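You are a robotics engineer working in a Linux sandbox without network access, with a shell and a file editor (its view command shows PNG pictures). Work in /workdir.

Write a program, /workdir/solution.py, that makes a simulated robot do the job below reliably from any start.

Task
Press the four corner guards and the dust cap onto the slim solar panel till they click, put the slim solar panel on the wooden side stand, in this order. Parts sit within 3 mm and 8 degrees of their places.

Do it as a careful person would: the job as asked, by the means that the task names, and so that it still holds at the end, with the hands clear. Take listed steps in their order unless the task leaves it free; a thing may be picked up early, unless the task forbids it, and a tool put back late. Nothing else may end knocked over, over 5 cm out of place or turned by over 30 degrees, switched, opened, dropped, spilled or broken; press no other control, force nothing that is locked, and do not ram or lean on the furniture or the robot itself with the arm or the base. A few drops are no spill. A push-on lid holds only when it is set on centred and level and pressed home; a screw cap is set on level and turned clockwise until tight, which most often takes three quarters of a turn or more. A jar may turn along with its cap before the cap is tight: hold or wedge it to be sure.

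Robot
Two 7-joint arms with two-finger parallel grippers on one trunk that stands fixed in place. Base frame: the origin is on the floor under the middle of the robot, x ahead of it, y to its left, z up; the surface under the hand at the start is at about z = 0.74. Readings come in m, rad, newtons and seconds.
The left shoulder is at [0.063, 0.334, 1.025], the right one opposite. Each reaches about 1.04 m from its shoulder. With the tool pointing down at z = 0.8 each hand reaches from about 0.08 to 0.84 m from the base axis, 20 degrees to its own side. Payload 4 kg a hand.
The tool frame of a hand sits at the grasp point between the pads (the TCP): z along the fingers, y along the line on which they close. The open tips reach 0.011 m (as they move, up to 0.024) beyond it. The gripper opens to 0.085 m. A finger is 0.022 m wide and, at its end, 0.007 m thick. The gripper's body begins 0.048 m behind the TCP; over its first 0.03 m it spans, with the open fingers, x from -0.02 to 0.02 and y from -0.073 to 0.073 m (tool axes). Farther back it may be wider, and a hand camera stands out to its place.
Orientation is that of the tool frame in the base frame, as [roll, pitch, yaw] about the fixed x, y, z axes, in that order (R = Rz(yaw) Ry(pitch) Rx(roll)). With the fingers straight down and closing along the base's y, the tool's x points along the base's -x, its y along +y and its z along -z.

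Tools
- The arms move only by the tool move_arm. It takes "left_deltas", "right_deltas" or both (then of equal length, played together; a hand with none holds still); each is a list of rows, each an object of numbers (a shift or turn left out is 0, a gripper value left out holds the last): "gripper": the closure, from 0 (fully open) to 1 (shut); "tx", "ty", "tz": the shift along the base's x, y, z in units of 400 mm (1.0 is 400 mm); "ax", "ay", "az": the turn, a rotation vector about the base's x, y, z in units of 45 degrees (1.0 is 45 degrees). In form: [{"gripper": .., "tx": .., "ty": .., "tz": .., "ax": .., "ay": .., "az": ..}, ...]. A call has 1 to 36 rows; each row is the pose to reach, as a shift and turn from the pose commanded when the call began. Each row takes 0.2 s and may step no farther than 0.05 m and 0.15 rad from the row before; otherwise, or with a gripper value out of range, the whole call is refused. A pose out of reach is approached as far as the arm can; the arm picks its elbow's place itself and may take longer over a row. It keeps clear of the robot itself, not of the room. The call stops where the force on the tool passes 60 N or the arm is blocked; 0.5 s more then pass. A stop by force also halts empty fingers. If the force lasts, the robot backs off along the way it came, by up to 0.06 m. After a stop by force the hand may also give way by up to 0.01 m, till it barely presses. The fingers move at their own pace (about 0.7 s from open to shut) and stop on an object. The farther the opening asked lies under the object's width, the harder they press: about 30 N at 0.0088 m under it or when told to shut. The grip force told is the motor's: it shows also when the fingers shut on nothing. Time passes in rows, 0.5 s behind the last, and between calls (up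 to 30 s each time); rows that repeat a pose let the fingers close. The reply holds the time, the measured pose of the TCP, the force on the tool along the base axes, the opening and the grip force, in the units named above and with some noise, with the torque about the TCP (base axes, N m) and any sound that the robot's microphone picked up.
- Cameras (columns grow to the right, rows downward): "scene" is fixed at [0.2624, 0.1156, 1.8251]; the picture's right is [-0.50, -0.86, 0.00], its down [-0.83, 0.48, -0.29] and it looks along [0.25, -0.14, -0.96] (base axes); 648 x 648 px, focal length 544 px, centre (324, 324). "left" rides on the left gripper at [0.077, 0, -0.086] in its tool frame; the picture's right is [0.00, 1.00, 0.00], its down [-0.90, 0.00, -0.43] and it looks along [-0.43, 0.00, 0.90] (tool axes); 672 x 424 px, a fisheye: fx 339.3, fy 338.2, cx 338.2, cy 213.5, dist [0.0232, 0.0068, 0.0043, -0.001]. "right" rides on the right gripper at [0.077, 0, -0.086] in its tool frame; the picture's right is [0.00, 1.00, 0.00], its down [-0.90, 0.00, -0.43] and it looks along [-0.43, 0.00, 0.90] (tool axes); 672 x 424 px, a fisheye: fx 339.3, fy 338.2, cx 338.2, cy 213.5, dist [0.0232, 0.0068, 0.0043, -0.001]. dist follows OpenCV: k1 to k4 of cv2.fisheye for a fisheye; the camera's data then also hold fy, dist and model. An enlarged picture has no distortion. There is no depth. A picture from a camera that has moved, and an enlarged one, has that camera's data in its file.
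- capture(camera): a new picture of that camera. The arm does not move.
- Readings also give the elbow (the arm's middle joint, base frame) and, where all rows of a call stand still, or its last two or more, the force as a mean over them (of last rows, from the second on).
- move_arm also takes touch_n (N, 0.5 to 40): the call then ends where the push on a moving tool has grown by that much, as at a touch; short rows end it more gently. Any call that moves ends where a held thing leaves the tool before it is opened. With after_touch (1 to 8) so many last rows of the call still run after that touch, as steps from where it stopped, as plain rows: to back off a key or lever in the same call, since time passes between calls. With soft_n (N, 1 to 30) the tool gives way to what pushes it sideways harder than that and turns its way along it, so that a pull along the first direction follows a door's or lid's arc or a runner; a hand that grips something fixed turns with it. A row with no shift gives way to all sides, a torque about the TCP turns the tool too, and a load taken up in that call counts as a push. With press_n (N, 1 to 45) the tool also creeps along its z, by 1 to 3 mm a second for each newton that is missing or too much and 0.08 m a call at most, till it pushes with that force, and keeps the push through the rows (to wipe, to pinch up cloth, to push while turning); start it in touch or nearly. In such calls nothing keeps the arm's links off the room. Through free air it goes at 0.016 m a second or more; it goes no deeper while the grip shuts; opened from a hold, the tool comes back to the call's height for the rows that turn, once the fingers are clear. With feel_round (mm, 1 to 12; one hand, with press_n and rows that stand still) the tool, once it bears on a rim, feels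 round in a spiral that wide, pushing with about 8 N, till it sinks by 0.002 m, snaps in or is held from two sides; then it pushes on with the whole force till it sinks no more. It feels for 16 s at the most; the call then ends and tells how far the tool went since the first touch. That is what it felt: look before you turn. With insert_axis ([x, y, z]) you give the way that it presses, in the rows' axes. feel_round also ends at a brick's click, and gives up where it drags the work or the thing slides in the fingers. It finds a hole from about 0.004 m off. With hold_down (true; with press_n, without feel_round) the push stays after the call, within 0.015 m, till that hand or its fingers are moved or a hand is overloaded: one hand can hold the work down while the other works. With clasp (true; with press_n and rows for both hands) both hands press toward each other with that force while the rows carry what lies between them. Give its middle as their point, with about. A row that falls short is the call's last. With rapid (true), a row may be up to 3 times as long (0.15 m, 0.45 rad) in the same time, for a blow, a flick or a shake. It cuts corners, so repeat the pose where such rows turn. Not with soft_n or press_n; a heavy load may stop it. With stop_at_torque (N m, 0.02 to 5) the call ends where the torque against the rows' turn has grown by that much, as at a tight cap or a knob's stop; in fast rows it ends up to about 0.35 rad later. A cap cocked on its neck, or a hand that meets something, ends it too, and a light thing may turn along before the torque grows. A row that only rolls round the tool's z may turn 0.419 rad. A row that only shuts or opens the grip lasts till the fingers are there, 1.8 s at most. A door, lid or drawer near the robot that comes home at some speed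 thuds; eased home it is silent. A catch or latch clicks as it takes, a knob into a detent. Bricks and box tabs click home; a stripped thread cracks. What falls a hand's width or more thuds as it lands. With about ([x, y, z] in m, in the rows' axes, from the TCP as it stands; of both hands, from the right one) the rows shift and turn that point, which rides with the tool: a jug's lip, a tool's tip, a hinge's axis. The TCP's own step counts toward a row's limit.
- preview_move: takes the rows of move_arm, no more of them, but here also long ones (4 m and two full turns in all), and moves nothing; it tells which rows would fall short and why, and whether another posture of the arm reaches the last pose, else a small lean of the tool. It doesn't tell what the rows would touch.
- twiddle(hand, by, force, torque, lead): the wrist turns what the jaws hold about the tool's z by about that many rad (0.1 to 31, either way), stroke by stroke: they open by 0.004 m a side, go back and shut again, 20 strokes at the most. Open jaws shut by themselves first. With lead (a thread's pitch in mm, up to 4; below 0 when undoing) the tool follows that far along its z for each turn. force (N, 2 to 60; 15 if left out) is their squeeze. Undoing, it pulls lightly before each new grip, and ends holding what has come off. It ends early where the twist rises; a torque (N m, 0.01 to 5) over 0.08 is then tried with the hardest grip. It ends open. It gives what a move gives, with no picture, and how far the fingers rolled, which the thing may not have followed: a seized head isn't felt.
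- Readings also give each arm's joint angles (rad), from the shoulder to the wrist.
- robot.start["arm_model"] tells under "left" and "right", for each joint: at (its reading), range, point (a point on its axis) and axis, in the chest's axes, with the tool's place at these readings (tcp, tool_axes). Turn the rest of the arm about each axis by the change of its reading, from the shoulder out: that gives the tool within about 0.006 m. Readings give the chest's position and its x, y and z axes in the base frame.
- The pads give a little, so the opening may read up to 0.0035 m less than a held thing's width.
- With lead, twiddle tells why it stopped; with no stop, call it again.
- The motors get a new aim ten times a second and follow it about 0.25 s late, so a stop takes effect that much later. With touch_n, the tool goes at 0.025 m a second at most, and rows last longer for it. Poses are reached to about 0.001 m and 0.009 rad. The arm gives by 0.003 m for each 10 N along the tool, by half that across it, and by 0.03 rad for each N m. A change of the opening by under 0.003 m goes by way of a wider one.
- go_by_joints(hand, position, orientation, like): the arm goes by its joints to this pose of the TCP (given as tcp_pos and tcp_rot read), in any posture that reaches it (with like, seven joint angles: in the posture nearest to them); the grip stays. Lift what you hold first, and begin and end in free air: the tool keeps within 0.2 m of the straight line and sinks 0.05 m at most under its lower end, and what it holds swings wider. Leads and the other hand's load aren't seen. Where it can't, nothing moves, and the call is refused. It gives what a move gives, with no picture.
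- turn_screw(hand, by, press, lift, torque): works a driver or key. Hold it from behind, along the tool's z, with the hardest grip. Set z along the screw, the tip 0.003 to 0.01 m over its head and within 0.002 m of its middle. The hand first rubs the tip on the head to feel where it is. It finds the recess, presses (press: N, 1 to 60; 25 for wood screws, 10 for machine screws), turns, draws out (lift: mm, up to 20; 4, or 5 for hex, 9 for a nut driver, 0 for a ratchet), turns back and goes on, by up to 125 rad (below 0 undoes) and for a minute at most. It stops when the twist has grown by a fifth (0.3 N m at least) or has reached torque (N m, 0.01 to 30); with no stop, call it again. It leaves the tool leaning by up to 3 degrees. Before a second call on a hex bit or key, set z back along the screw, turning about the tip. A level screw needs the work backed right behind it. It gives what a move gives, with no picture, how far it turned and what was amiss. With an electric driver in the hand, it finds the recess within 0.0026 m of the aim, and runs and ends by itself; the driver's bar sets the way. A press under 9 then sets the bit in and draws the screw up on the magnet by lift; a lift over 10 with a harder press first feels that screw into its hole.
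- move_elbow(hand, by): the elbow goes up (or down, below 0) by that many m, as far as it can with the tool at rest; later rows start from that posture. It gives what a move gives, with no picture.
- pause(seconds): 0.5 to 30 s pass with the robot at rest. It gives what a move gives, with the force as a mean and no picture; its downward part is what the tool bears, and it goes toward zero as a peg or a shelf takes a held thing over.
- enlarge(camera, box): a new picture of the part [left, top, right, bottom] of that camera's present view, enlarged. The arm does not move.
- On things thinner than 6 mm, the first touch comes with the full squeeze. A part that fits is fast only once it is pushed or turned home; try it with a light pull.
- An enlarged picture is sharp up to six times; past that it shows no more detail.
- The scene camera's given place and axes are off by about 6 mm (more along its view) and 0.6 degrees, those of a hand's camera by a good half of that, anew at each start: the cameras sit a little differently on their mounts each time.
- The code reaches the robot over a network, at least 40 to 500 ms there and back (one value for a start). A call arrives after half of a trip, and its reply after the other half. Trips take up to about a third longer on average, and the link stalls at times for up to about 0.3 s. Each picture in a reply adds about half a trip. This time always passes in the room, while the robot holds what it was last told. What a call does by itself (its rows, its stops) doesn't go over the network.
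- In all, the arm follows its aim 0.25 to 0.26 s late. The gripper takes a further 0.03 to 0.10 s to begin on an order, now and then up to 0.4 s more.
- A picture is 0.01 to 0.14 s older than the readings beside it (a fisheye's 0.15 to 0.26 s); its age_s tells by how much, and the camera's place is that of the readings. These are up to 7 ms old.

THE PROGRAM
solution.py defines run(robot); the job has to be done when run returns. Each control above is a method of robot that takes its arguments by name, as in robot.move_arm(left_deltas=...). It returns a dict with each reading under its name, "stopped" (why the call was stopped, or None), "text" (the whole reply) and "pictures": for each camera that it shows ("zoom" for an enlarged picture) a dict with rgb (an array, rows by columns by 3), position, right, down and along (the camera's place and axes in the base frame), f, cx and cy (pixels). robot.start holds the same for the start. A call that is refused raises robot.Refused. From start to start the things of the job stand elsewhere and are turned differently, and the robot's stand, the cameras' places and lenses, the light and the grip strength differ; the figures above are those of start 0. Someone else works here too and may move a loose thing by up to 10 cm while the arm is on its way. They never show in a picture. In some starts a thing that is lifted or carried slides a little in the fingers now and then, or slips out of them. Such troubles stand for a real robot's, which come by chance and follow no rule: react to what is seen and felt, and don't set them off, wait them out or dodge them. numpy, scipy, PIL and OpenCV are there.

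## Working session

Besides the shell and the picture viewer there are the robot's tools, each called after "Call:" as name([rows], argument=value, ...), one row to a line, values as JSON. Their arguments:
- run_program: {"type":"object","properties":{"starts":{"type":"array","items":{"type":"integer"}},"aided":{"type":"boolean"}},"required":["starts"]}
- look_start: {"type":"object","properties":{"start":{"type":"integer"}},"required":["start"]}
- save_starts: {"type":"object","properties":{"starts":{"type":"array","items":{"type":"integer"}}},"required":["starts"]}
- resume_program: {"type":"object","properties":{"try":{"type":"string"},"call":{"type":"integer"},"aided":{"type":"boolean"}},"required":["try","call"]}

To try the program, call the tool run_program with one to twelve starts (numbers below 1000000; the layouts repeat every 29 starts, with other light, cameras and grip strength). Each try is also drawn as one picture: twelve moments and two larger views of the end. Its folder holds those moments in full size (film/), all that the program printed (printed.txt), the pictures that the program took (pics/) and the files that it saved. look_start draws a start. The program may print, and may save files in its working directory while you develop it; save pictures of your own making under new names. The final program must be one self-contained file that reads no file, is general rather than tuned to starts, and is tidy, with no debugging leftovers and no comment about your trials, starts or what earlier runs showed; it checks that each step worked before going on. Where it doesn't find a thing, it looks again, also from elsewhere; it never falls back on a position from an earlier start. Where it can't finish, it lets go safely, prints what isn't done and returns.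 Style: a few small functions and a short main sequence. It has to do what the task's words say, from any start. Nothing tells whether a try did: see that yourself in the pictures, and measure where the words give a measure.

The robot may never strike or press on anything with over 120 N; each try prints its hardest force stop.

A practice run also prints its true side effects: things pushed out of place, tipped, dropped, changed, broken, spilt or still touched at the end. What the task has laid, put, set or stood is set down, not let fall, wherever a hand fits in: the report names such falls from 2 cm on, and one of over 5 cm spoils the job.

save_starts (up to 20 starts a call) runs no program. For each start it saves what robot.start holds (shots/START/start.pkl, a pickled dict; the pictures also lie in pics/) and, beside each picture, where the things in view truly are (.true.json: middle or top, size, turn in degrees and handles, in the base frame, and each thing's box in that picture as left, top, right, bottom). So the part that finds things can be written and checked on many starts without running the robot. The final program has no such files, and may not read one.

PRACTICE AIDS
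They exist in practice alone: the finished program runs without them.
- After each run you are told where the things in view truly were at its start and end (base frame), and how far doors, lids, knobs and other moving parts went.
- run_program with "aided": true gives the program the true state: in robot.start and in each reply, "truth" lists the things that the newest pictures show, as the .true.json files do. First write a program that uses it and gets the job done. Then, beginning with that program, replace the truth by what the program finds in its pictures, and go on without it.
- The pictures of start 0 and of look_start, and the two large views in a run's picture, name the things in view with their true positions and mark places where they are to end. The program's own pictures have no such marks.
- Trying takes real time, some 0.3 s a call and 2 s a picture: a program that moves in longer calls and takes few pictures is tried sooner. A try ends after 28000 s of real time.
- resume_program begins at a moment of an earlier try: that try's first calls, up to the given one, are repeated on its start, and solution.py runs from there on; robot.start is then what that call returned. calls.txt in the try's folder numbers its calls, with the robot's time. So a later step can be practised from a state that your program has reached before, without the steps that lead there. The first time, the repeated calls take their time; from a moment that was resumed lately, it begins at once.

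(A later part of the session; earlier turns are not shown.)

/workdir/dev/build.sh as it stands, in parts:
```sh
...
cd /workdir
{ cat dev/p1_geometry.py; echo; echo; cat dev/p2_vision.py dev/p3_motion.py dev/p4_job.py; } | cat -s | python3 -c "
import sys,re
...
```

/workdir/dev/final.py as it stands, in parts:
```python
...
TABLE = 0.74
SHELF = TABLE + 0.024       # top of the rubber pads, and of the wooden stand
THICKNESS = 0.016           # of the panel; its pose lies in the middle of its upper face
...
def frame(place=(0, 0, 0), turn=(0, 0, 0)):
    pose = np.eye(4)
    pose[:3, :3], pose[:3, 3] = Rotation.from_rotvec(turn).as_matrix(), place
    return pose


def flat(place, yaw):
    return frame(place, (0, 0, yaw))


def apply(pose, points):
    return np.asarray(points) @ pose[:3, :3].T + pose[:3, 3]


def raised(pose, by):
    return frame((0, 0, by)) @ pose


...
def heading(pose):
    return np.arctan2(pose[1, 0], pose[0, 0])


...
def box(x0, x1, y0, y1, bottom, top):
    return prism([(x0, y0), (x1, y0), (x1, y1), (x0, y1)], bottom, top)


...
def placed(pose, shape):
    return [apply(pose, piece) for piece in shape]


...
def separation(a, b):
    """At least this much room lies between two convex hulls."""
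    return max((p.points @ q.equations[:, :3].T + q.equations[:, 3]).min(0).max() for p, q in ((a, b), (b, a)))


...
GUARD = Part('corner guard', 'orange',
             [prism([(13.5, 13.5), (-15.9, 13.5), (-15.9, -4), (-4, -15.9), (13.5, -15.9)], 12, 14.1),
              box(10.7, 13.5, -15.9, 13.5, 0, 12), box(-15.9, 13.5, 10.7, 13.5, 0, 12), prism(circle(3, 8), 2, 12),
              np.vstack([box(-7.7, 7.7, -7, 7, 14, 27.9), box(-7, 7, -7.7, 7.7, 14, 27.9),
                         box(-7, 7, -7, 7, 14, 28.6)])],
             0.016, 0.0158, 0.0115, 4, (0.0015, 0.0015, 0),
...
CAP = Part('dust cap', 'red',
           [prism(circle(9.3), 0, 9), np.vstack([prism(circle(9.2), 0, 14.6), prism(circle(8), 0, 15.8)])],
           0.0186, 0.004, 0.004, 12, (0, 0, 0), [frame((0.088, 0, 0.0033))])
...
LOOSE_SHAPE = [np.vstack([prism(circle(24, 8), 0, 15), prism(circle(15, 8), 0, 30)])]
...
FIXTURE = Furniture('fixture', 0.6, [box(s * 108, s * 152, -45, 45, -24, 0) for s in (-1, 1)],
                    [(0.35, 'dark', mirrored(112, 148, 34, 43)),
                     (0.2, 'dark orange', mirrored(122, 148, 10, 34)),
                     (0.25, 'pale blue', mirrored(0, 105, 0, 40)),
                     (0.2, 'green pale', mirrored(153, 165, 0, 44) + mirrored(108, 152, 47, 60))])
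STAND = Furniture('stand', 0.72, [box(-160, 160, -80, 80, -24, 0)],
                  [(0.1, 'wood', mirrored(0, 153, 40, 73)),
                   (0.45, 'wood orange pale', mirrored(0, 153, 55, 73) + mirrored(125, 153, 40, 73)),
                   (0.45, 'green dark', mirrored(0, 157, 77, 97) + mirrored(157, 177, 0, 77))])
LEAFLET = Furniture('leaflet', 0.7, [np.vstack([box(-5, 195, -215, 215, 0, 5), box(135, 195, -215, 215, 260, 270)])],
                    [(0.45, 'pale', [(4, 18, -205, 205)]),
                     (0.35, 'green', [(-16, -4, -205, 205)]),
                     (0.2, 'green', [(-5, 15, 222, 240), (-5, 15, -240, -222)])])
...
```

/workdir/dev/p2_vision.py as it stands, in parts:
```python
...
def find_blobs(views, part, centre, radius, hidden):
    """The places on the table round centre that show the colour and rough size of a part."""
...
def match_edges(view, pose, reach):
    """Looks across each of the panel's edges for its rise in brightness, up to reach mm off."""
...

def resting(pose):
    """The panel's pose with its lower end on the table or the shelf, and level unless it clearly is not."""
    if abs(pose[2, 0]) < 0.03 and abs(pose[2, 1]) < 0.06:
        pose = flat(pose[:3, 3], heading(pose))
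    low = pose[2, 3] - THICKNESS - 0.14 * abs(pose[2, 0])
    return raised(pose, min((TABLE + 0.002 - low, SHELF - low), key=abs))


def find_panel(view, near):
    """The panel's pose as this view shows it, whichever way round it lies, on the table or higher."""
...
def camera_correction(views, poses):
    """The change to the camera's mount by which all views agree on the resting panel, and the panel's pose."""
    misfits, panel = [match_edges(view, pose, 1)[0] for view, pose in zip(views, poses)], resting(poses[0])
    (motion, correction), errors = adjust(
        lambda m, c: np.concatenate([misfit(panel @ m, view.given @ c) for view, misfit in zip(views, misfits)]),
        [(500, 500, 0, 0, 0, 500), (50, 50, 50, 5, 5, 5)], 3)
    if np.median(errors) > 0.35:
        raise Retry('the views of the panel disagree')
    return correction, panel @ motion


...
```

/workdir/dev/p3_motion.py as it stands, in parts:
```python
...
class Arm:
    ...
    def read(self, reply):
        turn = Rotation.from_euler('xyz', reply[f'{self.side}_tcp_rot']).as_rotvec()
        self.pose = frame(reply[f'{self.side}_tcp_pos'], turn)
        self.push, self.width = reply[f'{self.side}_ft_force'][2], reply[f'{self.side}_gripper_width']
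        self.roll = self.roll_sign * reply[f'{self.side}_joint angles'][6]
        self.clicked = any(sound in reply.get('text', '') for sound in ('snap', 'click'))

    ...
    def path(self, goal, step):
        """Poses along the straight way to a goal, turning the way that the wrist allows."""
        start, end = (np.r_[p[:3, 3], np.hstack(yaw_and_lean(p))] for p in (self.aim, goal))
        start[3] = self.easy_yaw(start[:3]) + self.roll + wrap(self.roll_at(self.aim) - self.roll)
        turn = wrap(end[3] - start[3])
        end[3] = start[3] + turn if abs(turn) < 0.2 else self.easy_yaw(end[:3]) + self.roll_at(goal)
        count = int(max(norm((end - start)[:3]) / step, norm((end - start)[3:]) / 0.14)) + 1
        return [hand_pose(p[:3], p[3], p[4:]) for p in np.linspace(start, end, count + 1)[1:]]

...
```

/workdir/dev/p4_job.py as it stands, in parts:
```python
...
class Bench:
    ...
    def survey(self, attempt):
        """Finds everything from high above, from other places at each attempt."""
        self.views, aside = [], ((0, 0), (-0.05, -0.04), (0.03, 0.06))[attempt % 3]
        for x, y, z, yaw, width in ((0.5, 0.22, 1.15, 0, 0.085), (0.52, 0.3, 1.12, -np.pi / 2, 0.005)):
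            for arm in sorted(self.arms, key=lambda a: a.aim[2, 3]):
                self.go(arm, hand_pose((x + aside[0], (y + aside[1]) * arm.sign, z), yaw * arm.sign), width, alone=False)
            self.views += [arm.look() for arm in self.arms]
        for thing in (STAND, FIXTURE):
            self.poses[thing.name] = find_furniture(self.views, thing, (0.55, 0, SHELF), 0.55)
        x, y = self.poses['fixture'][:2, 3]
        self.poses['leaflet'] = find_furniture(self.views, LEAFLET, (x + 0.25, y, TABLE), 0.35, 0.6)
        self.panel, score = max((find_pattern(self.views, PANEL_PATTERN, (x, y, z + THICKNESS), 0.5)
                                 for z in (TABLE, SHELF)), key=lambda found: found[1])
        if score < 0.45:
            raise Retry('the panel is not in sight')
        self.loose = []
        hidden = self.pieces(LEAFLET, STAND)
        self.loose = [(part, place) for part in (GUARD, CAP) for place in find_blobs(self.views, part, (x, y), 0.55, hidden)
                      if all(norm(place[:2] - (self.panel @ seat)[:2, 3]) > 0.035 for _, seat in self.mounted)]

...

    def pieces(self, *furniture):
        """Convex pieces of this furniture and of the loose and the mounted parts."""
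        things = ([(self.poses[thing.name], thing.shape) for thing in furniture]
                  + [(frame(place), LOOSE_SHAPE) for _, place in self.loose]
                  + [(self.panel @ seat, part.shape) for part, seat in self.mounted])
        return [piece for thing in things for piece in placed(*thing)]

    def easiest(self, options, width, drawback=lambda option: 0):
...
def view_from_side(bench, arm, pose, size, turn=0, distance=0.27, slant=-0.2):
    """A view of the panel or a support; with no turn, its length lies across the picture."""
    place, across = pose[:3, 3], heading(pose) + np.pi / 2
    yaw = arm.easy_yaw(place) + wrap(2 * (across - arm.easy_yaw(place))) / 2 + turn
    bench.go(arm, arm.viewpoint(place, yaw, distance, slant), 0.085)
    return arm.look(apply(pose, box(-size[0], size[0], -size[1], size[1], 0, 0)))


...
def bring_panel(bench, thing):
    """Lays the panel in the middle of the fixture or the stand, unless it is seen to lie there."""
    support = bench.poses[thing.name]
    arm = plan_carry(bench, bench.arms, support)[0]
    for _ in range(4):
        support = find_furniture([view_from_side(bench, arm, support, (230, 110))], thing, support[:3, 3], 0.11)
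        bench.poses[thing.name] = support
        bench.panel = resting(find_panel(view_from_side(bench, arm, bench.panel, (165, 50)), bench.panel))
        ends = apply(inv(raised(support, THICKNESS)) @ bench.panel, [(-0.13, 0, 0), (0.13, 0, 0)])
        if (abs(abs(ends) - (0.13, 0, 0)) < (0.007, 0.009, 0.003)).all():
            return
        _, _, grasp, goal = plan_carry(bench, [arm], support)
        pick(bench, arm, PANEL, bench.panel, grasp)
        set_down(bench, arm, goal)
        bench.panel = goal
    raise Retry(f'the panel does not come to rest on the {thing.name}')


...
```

```bash
cd /workdir && python - <<'EOF'
import re
def sub(f, a, b):
    s = open(f).read(); assert s.count(a) == 1, (f, a, s.count(a)); open(f, 'w').write(s.replace(a, b))
sub('dev/p3_motion.py', """        count = int(max(norm((end - start)[:3]) / step, norm((end - start)[3:]) / 0.14)) + 1
""", """        change = end - start
        count = int(max(norm(change[:3]) / step, (abs(change[3]) + norm(change[4:])) / 0.14)) + 1
""")
sub('dev/p2_vision.py', '''def resting(pose):
    """The panel's pose with its lower end on the table or the shelf, and level unless it clearly is not."""
    if abs(pose[2, 0]) < 0.03 and abs(pose[2, 1]) < 0.06:
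        pose = flat(pose[:3, 3], heading(pose))
    low = pose[2, 3] - THICKNESS - 0.14 * abs(pose[2, 0])
    return raised(pose, min((TABLE + 0.002 - low, SHELF - low), key=abs))
''', '''def resting(pose, shelves):
    """The panel's pose, level unless it clearly is not: on the shelves if they bear both halves, else on the table."""
    if abs(pose[2, 0]) < 0.03 and abs(pose[2, 1]) < 0.06:
        pose = flat(pose[:3, 3], heading(pose))
    halves = [ConvexHull(apply(pose, box(0, 143 * s, -29, 29, -99, 99))) for s in (-1, 1)]
    borne = all(any(separation(half, ConvexHull(shelf)) < -0.008 for shelf in shelves) for half in halves)
    low = pose[2, 3] - THICKNESS - 0.14 * abs(pose[2, 0])
    return raised(pose, (SHELF if borne else TABLE + 0.002) - low)
''')
sub('dev/p2_vision.py', '''    """The change to the camera's mount by which all views agree on the resting panel, and the panel's pose."""
    misfits, panel = [match_edges(view, pose, 1)[0] for view, pose in zip(views, poses)], resting(poses[0])
''', '''    """The change to the camera's mount by which all views agree on the panel on the fixture, and the panel's pose."""
    misfits = [match_edges(view, pose, 1)[0] for view, pose in zip(views, poses)]
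    panel = flat((*poses[0][:2, 3], SHELF + THICKNESS), heading(poses[0]))
''')
sub('dev/p4_job.py', '''        bench.panel = resting(find_panel(view_from_side(bench, arm, bench.panel, (165, 50)), bench.panel))
''', '''        seen = find_panel(view_from_side(bench, arm, bench.panel, (165, 50)), bench.panel)
        bench.panel = resting(seen, bench.furniture(FIXTURE, STAND))
''')
sub('dev/p4_job.py', '''        self.loose = []
        hidden = self.pieces(LEAFLET, STAND)
        self.loose = [(part, place) for part in (GUARD, CAP) for place in find_blobs(self.views, part, (x, y), 0.55, hidden)
''', '''        hidden = self.furniture(LEAFLET, STAND)
        self.loose = [(part, place) for part in (GUARD, CAP) for place in find_blobs(self.views, part, (x, y), 0.55, hidden)
''')
sub('dev/p4_job.py', '''    def pieces(self, *furniture):
        """Convex pieces of this furniture and of the loose and the mounted parts."""
        things = ([(self.poses[thing.name], thing.shape) for thing in furniture]
                  + [(frame(place), LOOSE_SHAPE) for _, place in self.loose]
                  + [(self.panel @ seat, part.shape) for part, seat in self.mounted])
        return [piece for thing in things for piece in placed(*thing)]
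''', '''    def furniture(self, *things):
        return [piece for thing in things for piece in placed(self.poses[thing.name], thing.shape)]

    def pieces(self, *things):
        """Convex pieces of this furniture and of the loose and the mounted parts."""
        parts = ([(frame(place), LOOSE_SHAPE) for _, place in self.loose]
                 + [(self.panel @ seat, part.shape) for part, seat in self.mounted])
        return self.furniture(*things) + [piece for part in parts for piece in placed(*part)]
''')
EOF
cat dev/wrap.py dev/drop.py dev/build.sh; cat dev/lib.py; cat dev/logm.py; ls runs | tail -20
```

```text
# ======== development wrapper
import pickle, traceback, time
np.set_printoptions(suppress=True, linewidth=200)
LOG, TRACE, NOW = [], [], [0.0]
def _show(T):
    if T is None: return 'None'
    return f"{(T[:3,3]*1000).round(1)}{np.degrees(Rotation.from_matrix(T[:3,:3]).as_euler('xyz')).round(1)}"
def note(*a, loud=False):
    s = f'{NOW[0]:.0f}s #{CALLS[0]} ' + ' '.join(map(str, a)); TRACE.append(s)
    if loud: print(s)
CALLS = [0]
class Proxy:
    def __init__(s, r): s.r = r; s.start = r.start; s.Refused = r.Refused
    def __getattr__(s, n):
        f = getattr(s.r, n)
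        def g(**k):
            CALLS[0] += 1
            r = f(**k)
            NOW[0] = r.get('time_s', NOW[0])
            if n == 'move_arm':
                side = 'left' if 'left_deltas' in k else 'right'
                extra = [l[:150] for l in r['text'].split('\n') if not any(l.startswith(q) for q in ('left_', 'right_', 'chest', 'time')) and 'joints allow' not in l]
                note('   mv', side[0], len(k[side + '_deltas']), np.round(np.array(r[side + '_tcp_pos']) * 1000, 1), np.degrees(r[side + '_tcp_rot']).round(1), 'F', r[side + '_ft_force'], 'w', r[side + '_gripper_width'], r[side + '_grasp_force'], 'q', np.round(r[side + '_joint angles'], 1).tolist() if len(k[side + '_deltas']) > 5 else '', r['stopped'] or '', extra or '')
            if 'truth' in r and n == 'enlarge': LAST[0] = r['truth']
            return r
        return g
LAST = [None]
_look = Arm.look
def look(self, points=None):
    v = _look(self, points)
    LOG.append(dict(tag=f'{len(LOG)} ' + ' '.join(f.name for f in traceback.extract_stack() if f.name in WATCH)[-22:], pic=dict(rgb=np.clip(v.rgb / self.balance, 0, 255).round().astype(np.uint8), f=v.f, cx=v.centre[0] + .5, cy=v.centre[1] + .5, position=v.given[:3, 3], right=v.given[:3, 0], down=v.given[:3, 1], along=v.given[:3, 2]), side=self.side, pose=self.pose, corr=self.correction, mount=self.mount, w=self.width, load=self.load and (self.load[0].name, self.load[1]), panel=BENCH[0].panel, parts=BENCH[0].pieces(STAND) if BENCH[0].panel is not None else [], truth=LAST[0], balance=self.balance))
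    note('  look', len(LOG) - 1, 'f', round(v.f))
    return v
Arm.look = look
WATCH = 'survey calibrate locate_part locate_panel_end check_grasp bring_panel check_seat'.split()
BENCH = [None]
def _wrap(name, after):
    if name not in globals(): return
    f = globals()[name]
    def g(*a, **k):
        r = f(*a, **k); after(r, *a); return r
    globals()[name] = g
_wrap('find_panel', lambda r, *a: note('find_panel', _show(r)))
_wrap('fit_panel', lambda r, *a: note(' fit_panel', _show(r[0]), round(r[1], 2)))
_wrap('find_pattern', lambda r, *a: len(a) < 6 and note(' pattern', _show(r[0]), round(float(r[1]), 2)))
for n in ('find_upright', 'find_tumbled'): _wrap(n, lambda r, s, p, n=n: note(n, p.name, _show(r[0]), round(r[1], 3), 'tilt', round(np.degrees(tilt(r[0]))), 'low', round(1000 * bottom(r[0], p.shape), 1)))
_wrap('fit_part', lambda r, s, p, q, f: f[2] == 3 and note(' fit_part', ((inv(s[0][0].tool) @ (r[0] - q))[:3, 3] * 1000).round(1), round(r[1], 3), len(s[0][1])))
_wrap('set_aside', lambda r, b, a: note('set_aside', a.side, _show(a.pose)))
_feel = Arm.feel
def feel(self): _feel(self); note('feel', self.clicked, loud=True)
Arm.feel = feel
_wrap('camera_correction', lambda r, *a: note('correction', _show(r[0]), _show(r[1])))
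_wrap('pick', lambda r, b, a, p, pose, g: note('picked', a.side, p.name, _show(pose), 'grasp', _show(g)))
_wrap('press', lambda r, b, a, s: note('press', a.load[0].name, r, loud=not r))
_survey = Bench.survey
def survey(self, *a):
    BENCH[0] = self; _survey(self, *a); note('survey', [(p.name[:3], (q[:2] * 1000).round().tolist()) for p, q in self.loose])
Bench.survey = survey
_print = print
SAID, PATIENCE = [], 3
def print(*a, **k):
    s = ' '.join(map(str, a))
    if not s[:1].isdigit(): s = f'{NOW[0]:.0f}s #{CALLS[0]} pic{len(LOG) - 1} ' + s; TRACE.append('*** ' + s)
    _print(s[:230])
    if 'Looking again' in s and 'held thing' not in s:
        SAID.append(s.split('Looking again')[1][:40])
        if SAID.count(SAID[-1]) >= PATIENCE: raise KeyboardInterrupt
_run = run
def run(robot):
    try: _run(Proxy(robot))
    except KeyboardInterrupt: _print('aborted')
    except Exception: _print(traceback.format_exc()[-900:])
    finally:
        for l in LOG: l['pic']['rgb'] = cv2.imencode('.png', l['pic']['rgb'], [cv2.IMWRITE_PNG_COMPRESSION, 1])[1]
        pickle.dump(LOG, open('log.pkl', 'wb')); open('trace.txt', 'w').write('\n'.join(TRACE) + '\n')


# ======== practice harness: lets parts fall on purpose
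RNG = np.random.default_rng(int(time.time()) % 1000)
def assemble(bench):
    if not bench.arms[0].calibrated:
        bring_panel(bench, FIXTURE)
        for arm in bench.arms: calibrate(bench, arm)
    for part in TODO:
        place = max((p for k, p in bench.loose if k is part), key=lambda p: p[1] if part is CAP else -norm(p[:2] - (0.5, 0.1)))
        entry = next(e for e in bench.loose if e[1] is place)
        for step in range(4):
            bench.loose = [e for e in bench.loose if e is not entry]
            arm = min(bench.arms, key=lambda a: norm(a.shoulder - entry[1]))
            pose = locate_part(bench, arm, part, entry[1])
            note('STEP', step, part.name, pose is not None and (round(np.degrees(tilt(pose))), (pose[:3, 3] * 1000).round()), loud=True)
            if pose is None: raise Retry('nothing there')
            if tilt(pose) < 0.1: break
            stand_anew(bench, part, pose); entry = bench.loose[-1]
        else: break
        grasp = bench.easiest([(arm, [pose @ g], g) for g in grasps(part)], opening(part))[2]
        pick(bench, arm, part, pose, grasp)
        spot = bench.free_spot(); lean = RNG.normal(size=2); lean *= RNG.uniform(0.3, 0.7) / norm(lean)
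        bench.go(arm, hand_pose(spot + (0, 0, 0.1), arm.easy_yaw(spot) + RNG.uniform(-2, 2), lean))
        arm.load = None; arm.grip(0.05); arm.move(arm.aim, hold=5)
        bench.go(arm, hand_pose(spot + (0, 0, 0.3), arm.easy_yaw(spot)), 0.085)
        found = find_blobs([arm.look()], part, spot[:2], 0.2, bench.pieces(STAND, LEAFLET)[:2])
        found = [p for p in found if all(norm(p - q) > 0.025 for _, q in bench.loose)]
        bench.loose.append((part, found[0]))
    raise KeyboardInterrupt
#!/bin/bash
cd /workdir
{ cat dev/p1_geometry.py; echo; echo; cat dev/p2_vision.py dev/p3_motion.py dev/p4_job.py; } | cat -s | python3 -c "
import sys,re
s=sys.stdin.read()
s=re.sub(r'\n+(?=(def |class |# -----))', '\n\n\n', s)
s=re.sub(r'(# -----[^\n]*)\n+', r'\1\n\n', s)
sys.stdout.write(s)" > dev/final.py
if [ "$1" = final ]; then cp dev/final.py solution.py; else cat dev/final.py dev/wrap.py > solution.py; fi
python3 -c "import ast;ast.parse(open('solution.py').read())" && wc -l solution.py
import sys,pickle,json,time,glob
exec(open('/workdir/dev/final.py').read())
np.set_printoptions(suppress=True,linewidth=200)
class A:
    def __init__(s,l): s.correction=l.get('corr',np.eye(4)); s.mount=l['mount']; s.width=l['w']; s.balance=l.get('balance',np.ones(3,np.float32))
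PAL=np.array([(0,0,0),(0,140,0),(230,230,230),(70,70,70),(0,60,255),(200,170,100),(255,120,0),(255,0,60)],np.uint8)
def load(run):
    L=pickle.load(open(glob.glob(f'/workdir/runs/{run}/log.pkl')[0],'rb'))
    for l in L:
        if l['pic']['rgb'].ndim<3: l['pic']['rgb']=cv2.imdecode(l['pic']['rgb'],1)
    return L
def view(l): return View(l['pic'],A(l))
def tr(s):
    th={}
    for c in ['scene','left','right']:
        for t in json.load(open(f'/workdir/shots/{s%29}/pics/000_{c}.true.json'))['things']: th[(t['name'],tuple(t.get('centre',t.get('top'))))]=t
    return list(th.values())
def show(T):
    if T is None: return 'None'
    return f"{(T[:3,3]*1000).round(1)}{np.degrees(Rotation.from_matrix(T[:3,:3]).as_euler('xyz')).round(1)}"
import sys,pickle,cv2
from PIL import Image, ImageDraw
L=pickle.load(open(sys.argv[1],'rb')); out,cols,size=sys.argv[2],int(sys.argv[3]),int(sys.argv[4])
idx=[int(a) for a in sys.argv[5:]] or range(len(L))
dec=lambda a: a if a.ndim==3 else cv2.imdecode(a,1)
ims=[Image.fromarray(dec(L[i]['pic']['rgb'])) for i in idx]
ims=[i.resize((size,int(i.height*size/i.width)),Image.LANCZOS) if i.width!=size else i for i in ims]
h=max(i.height for i in ims)
m=Image.new('RGB',(size*cols,h*((len(ims)+cols-1)//cols)))
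for k,i in enumerate(ims):
    ImageDraw.Draw(i).text((3,3),f"{L[idx[k]]['tag']}",fill=(255,0,255))
    m.paste(i,(size*(k%cols),h*(k//cols)))
m.save(out)
013_start33
013_start34
013_start35
013_start36
013_start38
013_start45
014_start37
014_start39
014_start40
014_start41
014_start42
014_start43
014_start44
014_start46
014_start47
014_start48
015_start44
016_start44
017_start39
017_start47
```

```bash
cd /workdir && dev/build.sh && cat dev/drop.py >> solution.py && echo "TODO = [GUARD]*4 + [CAP]*4" >> solution.py
```

```text
1062 solution.py
```

Call:
run_program(starts=[39,47])

```text
start 39: the program ran to its end; ended at 182 s after 83 calls; force stops 0; side effects: pg guard2 is still touched; picture: runs/018_start39/film.png
truly, at the start (base frame, m): corner guard middle [0.729, 0.298, 0.754], turned 118.0 degrees; corner guard middle [0.456, 0.245, 0.754], turned 136.0 degrees; corner guard middle [0.488, 0.11, 0.754], turned -75.0 degrees; corner guard middle [0.428, -0.157, 0.754], turned -18.0 degrees; dust cap middle [0.463, -0.095, 0.748], turned 102.0 degrees; slim solar panel middle [0.608, 0.048, 0.777], turned -90.0 degrees; wooden side stand top [0.568, -0.297, 0.764], turned -90.0 degrees; spring plunger middle [0.518, -0.547, 0.773], turned -90.0 degrees; spring plunger middle [0.468, -0.547, 0.773], turned -90.0 degrees; spring plunger middle [0.568, -0.547, 0.773], turned -90.0 degrees; spring plunger middle [0.618, -0.547, 0.773], turned -90.0 degrees; plunger holder middle [0.568, -0.547, 0.748], turned -90.0 degrees; leaflet middle [0.834, 0.034, 0.873], turned -106.0 degrees
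truly, at the end (base frame, m): corner guard middle [0.729, 0.298, 0.754], turned 118.0 degrees; corner guard middle [0.456, 0.245, 0.754], turned 136.0 degrees; corner guard middle [0.14, -0.103, 0.064], turned -94.0 degrees; corner guard middle [0.428, -0.157, 0.754], turned -18.0 degrees; dust cap middle [0.393, -0.071, 0.748], turned 106.0 degrees; slim solar panel middle [0.608, 0.048, 0.777], turned -90.0 degrees; wooden side stand top [0.568, -0.297, 0.764], turned -90.0 degrees; leaflet middle [0.834, 0.034, 0.873], turned -106.0 degrees
91s #32 STEP 0 corner guard (0, array([489., 109., 740.]))
119s #49 STEP 0 corner guard (47, array([463., -14., 742.]))
159s #69 STEP 1 corner guard (0, array([451.,  -2., 740.]))
Traceback (most recent call last):
  File "solution.py", line 1057, in run
    try: _run(Proxy(robot))
         ~~~~^^^^^^^^^^^^^^
  File "solution.py", line 973, in run
    assemble(bench)
    ~~~~~~~~^^^^^^^
  File "solution.py", line 1091, in assemble
    bench.loose.append((part, found[0]))
                              ~~~~~^^^
IndexError: list index out of range

start 47: the program ran to its end; ended at 228 s after 66 calls; force stops 0; side effects: none; picture: runs/018_start47/film.png
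truly, at the start (base frame, m): corner guard middle [0.531, 0.261, 0.754], turned -92.0 degrees; corner guard middle [0.532, 0.119, 0.754], turned -151.0 degrees; corner guard middle [0.776, 0.209, 0.754], turned 29.0 degrees; corner guard middle [0.563, -0.171, 0.754], turned 164.0 degrees; dust cap middle [0.467, -0.003, 0.748], turned 10.0 degrees; slim solar panel middle [0.652, -0.011, 0.757], turned -170.0 degrees; wooden side stand top [0.618, -0.397, 0.764], turned -90.0 degrees
truly, at the end (base frame, m): corner guard middle [0.531, 0.261, 0.754], turned -92.0 degrees; corner guard middle [0.532, 0.119, 0.754], turned -151.0 degrees; corner guard middle [0.776, 0.209, 0.754], turned 29.0 degrees; corner guard middle [0.563, -0.171, 0.754], turned 164.0 degrees; dust cap middle [0.467, -0.003, 0.748], turned 10.0 degrees; slim solar panel middle [0.597, -0.054, 0.757], turned -153.0 degrees; wooden side stand top [0.618, -0.397, 0.764], turned -90.0 degrees; leaflet middle [0.946, -0.142, 0.873], turned -96.0 degrees
45s #15 pic5 Looking again: the panel is not where it was seen.
113s #34 pic11 Looking again: the fingers met something on their way to the solar panel.
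172s #51 pic17 Looking again: the panel is not where it was seen.
227s #66 pic23 Looking again: the panel is not where it was seen.
aborted
```

```bash
cd /workdir && grep -v '   mv' runs/018_start47/trace.txt | cut -c1-220 && python dev/logm.py runs/018_start47/log.pkl v/a.png 3 560 4 5 10 11 16 17
```

```text
7s #5   look 0 f 324
7s #6   look 1 f 324
24s #9   look 2 f 324
24s #10   look 3 f 324
24s #10  pattern [ 620. -400.  764.][  0.   0. -90.] 0.96
24s #10  pattern [653. -52. 764.][  0.    0.  -87.7] 0.96
24s #10  pattern [ 856. -133.  740.][ 0.   0.  -4.6] 1.0
24s #10  pattern [650.  -7. 756.][   0.     0.  -169.7] 0.62
24s #10  pattern [640.  -4. 780.][   0.     0.  -163.4] 0.59
24s #10 survey [('cor', [527.0, 118.0]), ('cor', [531.0, 263.0]), ('cor', [561.0, -173.0]), ('cor', [772.0, 216.0]), ('dus', [463.0, -1.0])]
40s #13   look 4 f 314
40s #13  pattern [660. -50. 764.][  0.    0.  -88.9] 0.98
45s #15   look 5 f 490
45s #15  fit_panel [649.6  -9.7 759.9][   0.    -3.5 -169.7] 0.58
45s #15  fit_panel [649.6  -9.7 759.9][  -0.    -3.5 -169.7] 0.56
45s #15  fit_panel [654.   -8.1 766.7][-3.   1.8 10.2] 0.34
45s #15  fit_panel [651.3  -7.8 770.8][  -0.6   -0.1 -169.3] 0.52
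45s #15  fit_panel [655.5  -6.  776.3][ 4.3  1.5 10.3] 0.31
*** 45s #15 pic5 Looking again: the panel is not where it was seen.
64s #21   look 6 f 324
64s #22   look 7 f 324
81s #25   look 8 f 324
81s #26   look 9 f 324
81s #26  pattern [ 622. -400.  764.][  0.   0. -90.] 0.96
81s #26  pattern [655. -50. 764.][  0.    0.  -88.9] 0.98
81s #26  pattern [ 857. -133.  740.][ 0.   0.  -4.6] 1.0
81s #26  pattern [652.  -8. 756.][   0.     0.  -169.7] 0.76
81s #26  pattern [638.  -3. 780.][   0.     0.  -163.4] 0.72
81s #26 survey [('cor', [529.0, 121.0]), ('cor', [530.0, 263.0]), ('cor', [562.0, -173.0]), ('cor', [771.0, 216.0]), ('dus', [462.0, -2.0])]
97s #29   look 10 f 313
97s #29  pattern [660. -50. 764.][  0.    0.  -88.9] 0.98
102s #31   look 11 f 488
102s #31  fit_panel [651.2  -8.  769.2][   0.2   -0.4 -169.4] 0.97
102s #31  fit_panel [649.9  -9.5 759.8][  -0.    -3.5 -169.7] 0.56
102s #31  fit_panel [654.6  -8.1 765.4][-3.8  1.4 10.4] 0.3
102s #31  fit_panel [652.1  -6.9 774.3][  -2.8    1.1 -169.1] 0.41
102s #31  fit_panel [655.8  -5.8 776.2][ 4.2  1.4 10.4] 0.35
102s #31 find_panel [651.2  -8.  769.2][   0.2   -0.4 -169.4]
*** 113s #34 pic11 Looking again: the fingers met something on their way to the solar panel.
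133s #41   look 12 f 324
133s #42   look 13 f 324
151s #45   look 14 f 324
151s #46   look 15 f 324
151s #46  pattern [ 620. -398.  764.][  0.   0. -90.] 0.95
151s #46  pattern [654. -55. 764.][  0.    0.  -88.9] 0.95
151s #46  pattern [ 856. -136.  740.][ 0.   0.  -5.7] 0.85
151s #46  pattern [594. -50. 756.][   0.     0.  -153.1] 0.67
151s #46  pattern [587. -51. 780.][   0.     0.  -147.9] 0.65
151s #46 survey [('cor', [529.0, 118.0]), ('cor', [530.0, 262.0]), ('cor', [559.0, -172.0]), ('cor', [773.0, 217.0]), ('dus', [464.0, -1.0])]
166s #49   look 16 f 314
166s #49  pattern [659. -50. 764.][  0.    0.  -88.9] 0.98
172s #51   look 17 f 488
172s #51  fit_panel [594.6 -53.  759.3][   0.5   -2.1 -153.3] 0.56
172s #51  fit_panel [594.6 -53.  759.3][   0.5   -2.1 -153.3] 0.57
172s #51  fit_panel [589.4 -55.3 764.3][-5.4 -4.9 28. ] 0.25
172s #51  fit_panel [595.9 -49.8 774.2][  -1.9    2.5 -152.7] 0.4
172s #51  fit_panel [599.3 -47.7 776.2][ 3.2  0.2 26.8] 0.39
*** 172s #51 pic17 Looking again: the panel is not where it was seen.
188s #56   look 18 f 324
188s #57   look 19 f 324
206s #60   look 20 f 324
206s #61   look 21 f 324
206s #61  pattern [ 620. -400.  764.][  0.   0. -90.] 0.96
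206s #61  pattern [655. -52. 764.][  0.    0.  -88.9] 0.97
206s #61  pattern [ 855. -136.  740.][ 0.   0.  -4.6] 1.0
206s #61  pattern [593. -52. 756.][   0.     0.  -153.1] 0.64
206s #61  pattern [587. -52. 780.][   0.     0.  -149.1] 0.63
206s #61 survey [('cor', [527.0, 118.0]), ('cor', [531.0, 263.0]), ('cor', [562.0, -174.0]), ('cor', [772.0, 216.0]), ('dus', [463.0, -1.0])]
221s #64   look 22 f 312
221s #64  pattern [660. -52. 764.][  0.    0.  -88.9] 0.98
227s #66   look 23 f 490
227s #66  fit_panel [594.1 -52.8 759.2][   0.5   -2.2 -153.2] 0.57
227s #66  fit_panel [594.1 -52.8 759.2][   0.5   -2.2 -153.2] 0.57
227s #66  fit_panel [598.1 -50.1 765.4][-4.1  0.3 26.7] 0.35
227s #66  fit_panel [595.3 -49.7 774.1][  -1.9    2.6 -152.7] 0.42
227s #66  fit_panel [594.8 -51.1 768.8][-0.9 -1.1 27. ] 0.64
*** 227s #66 pic23 Looking again: the panel is not where it was seen.
```

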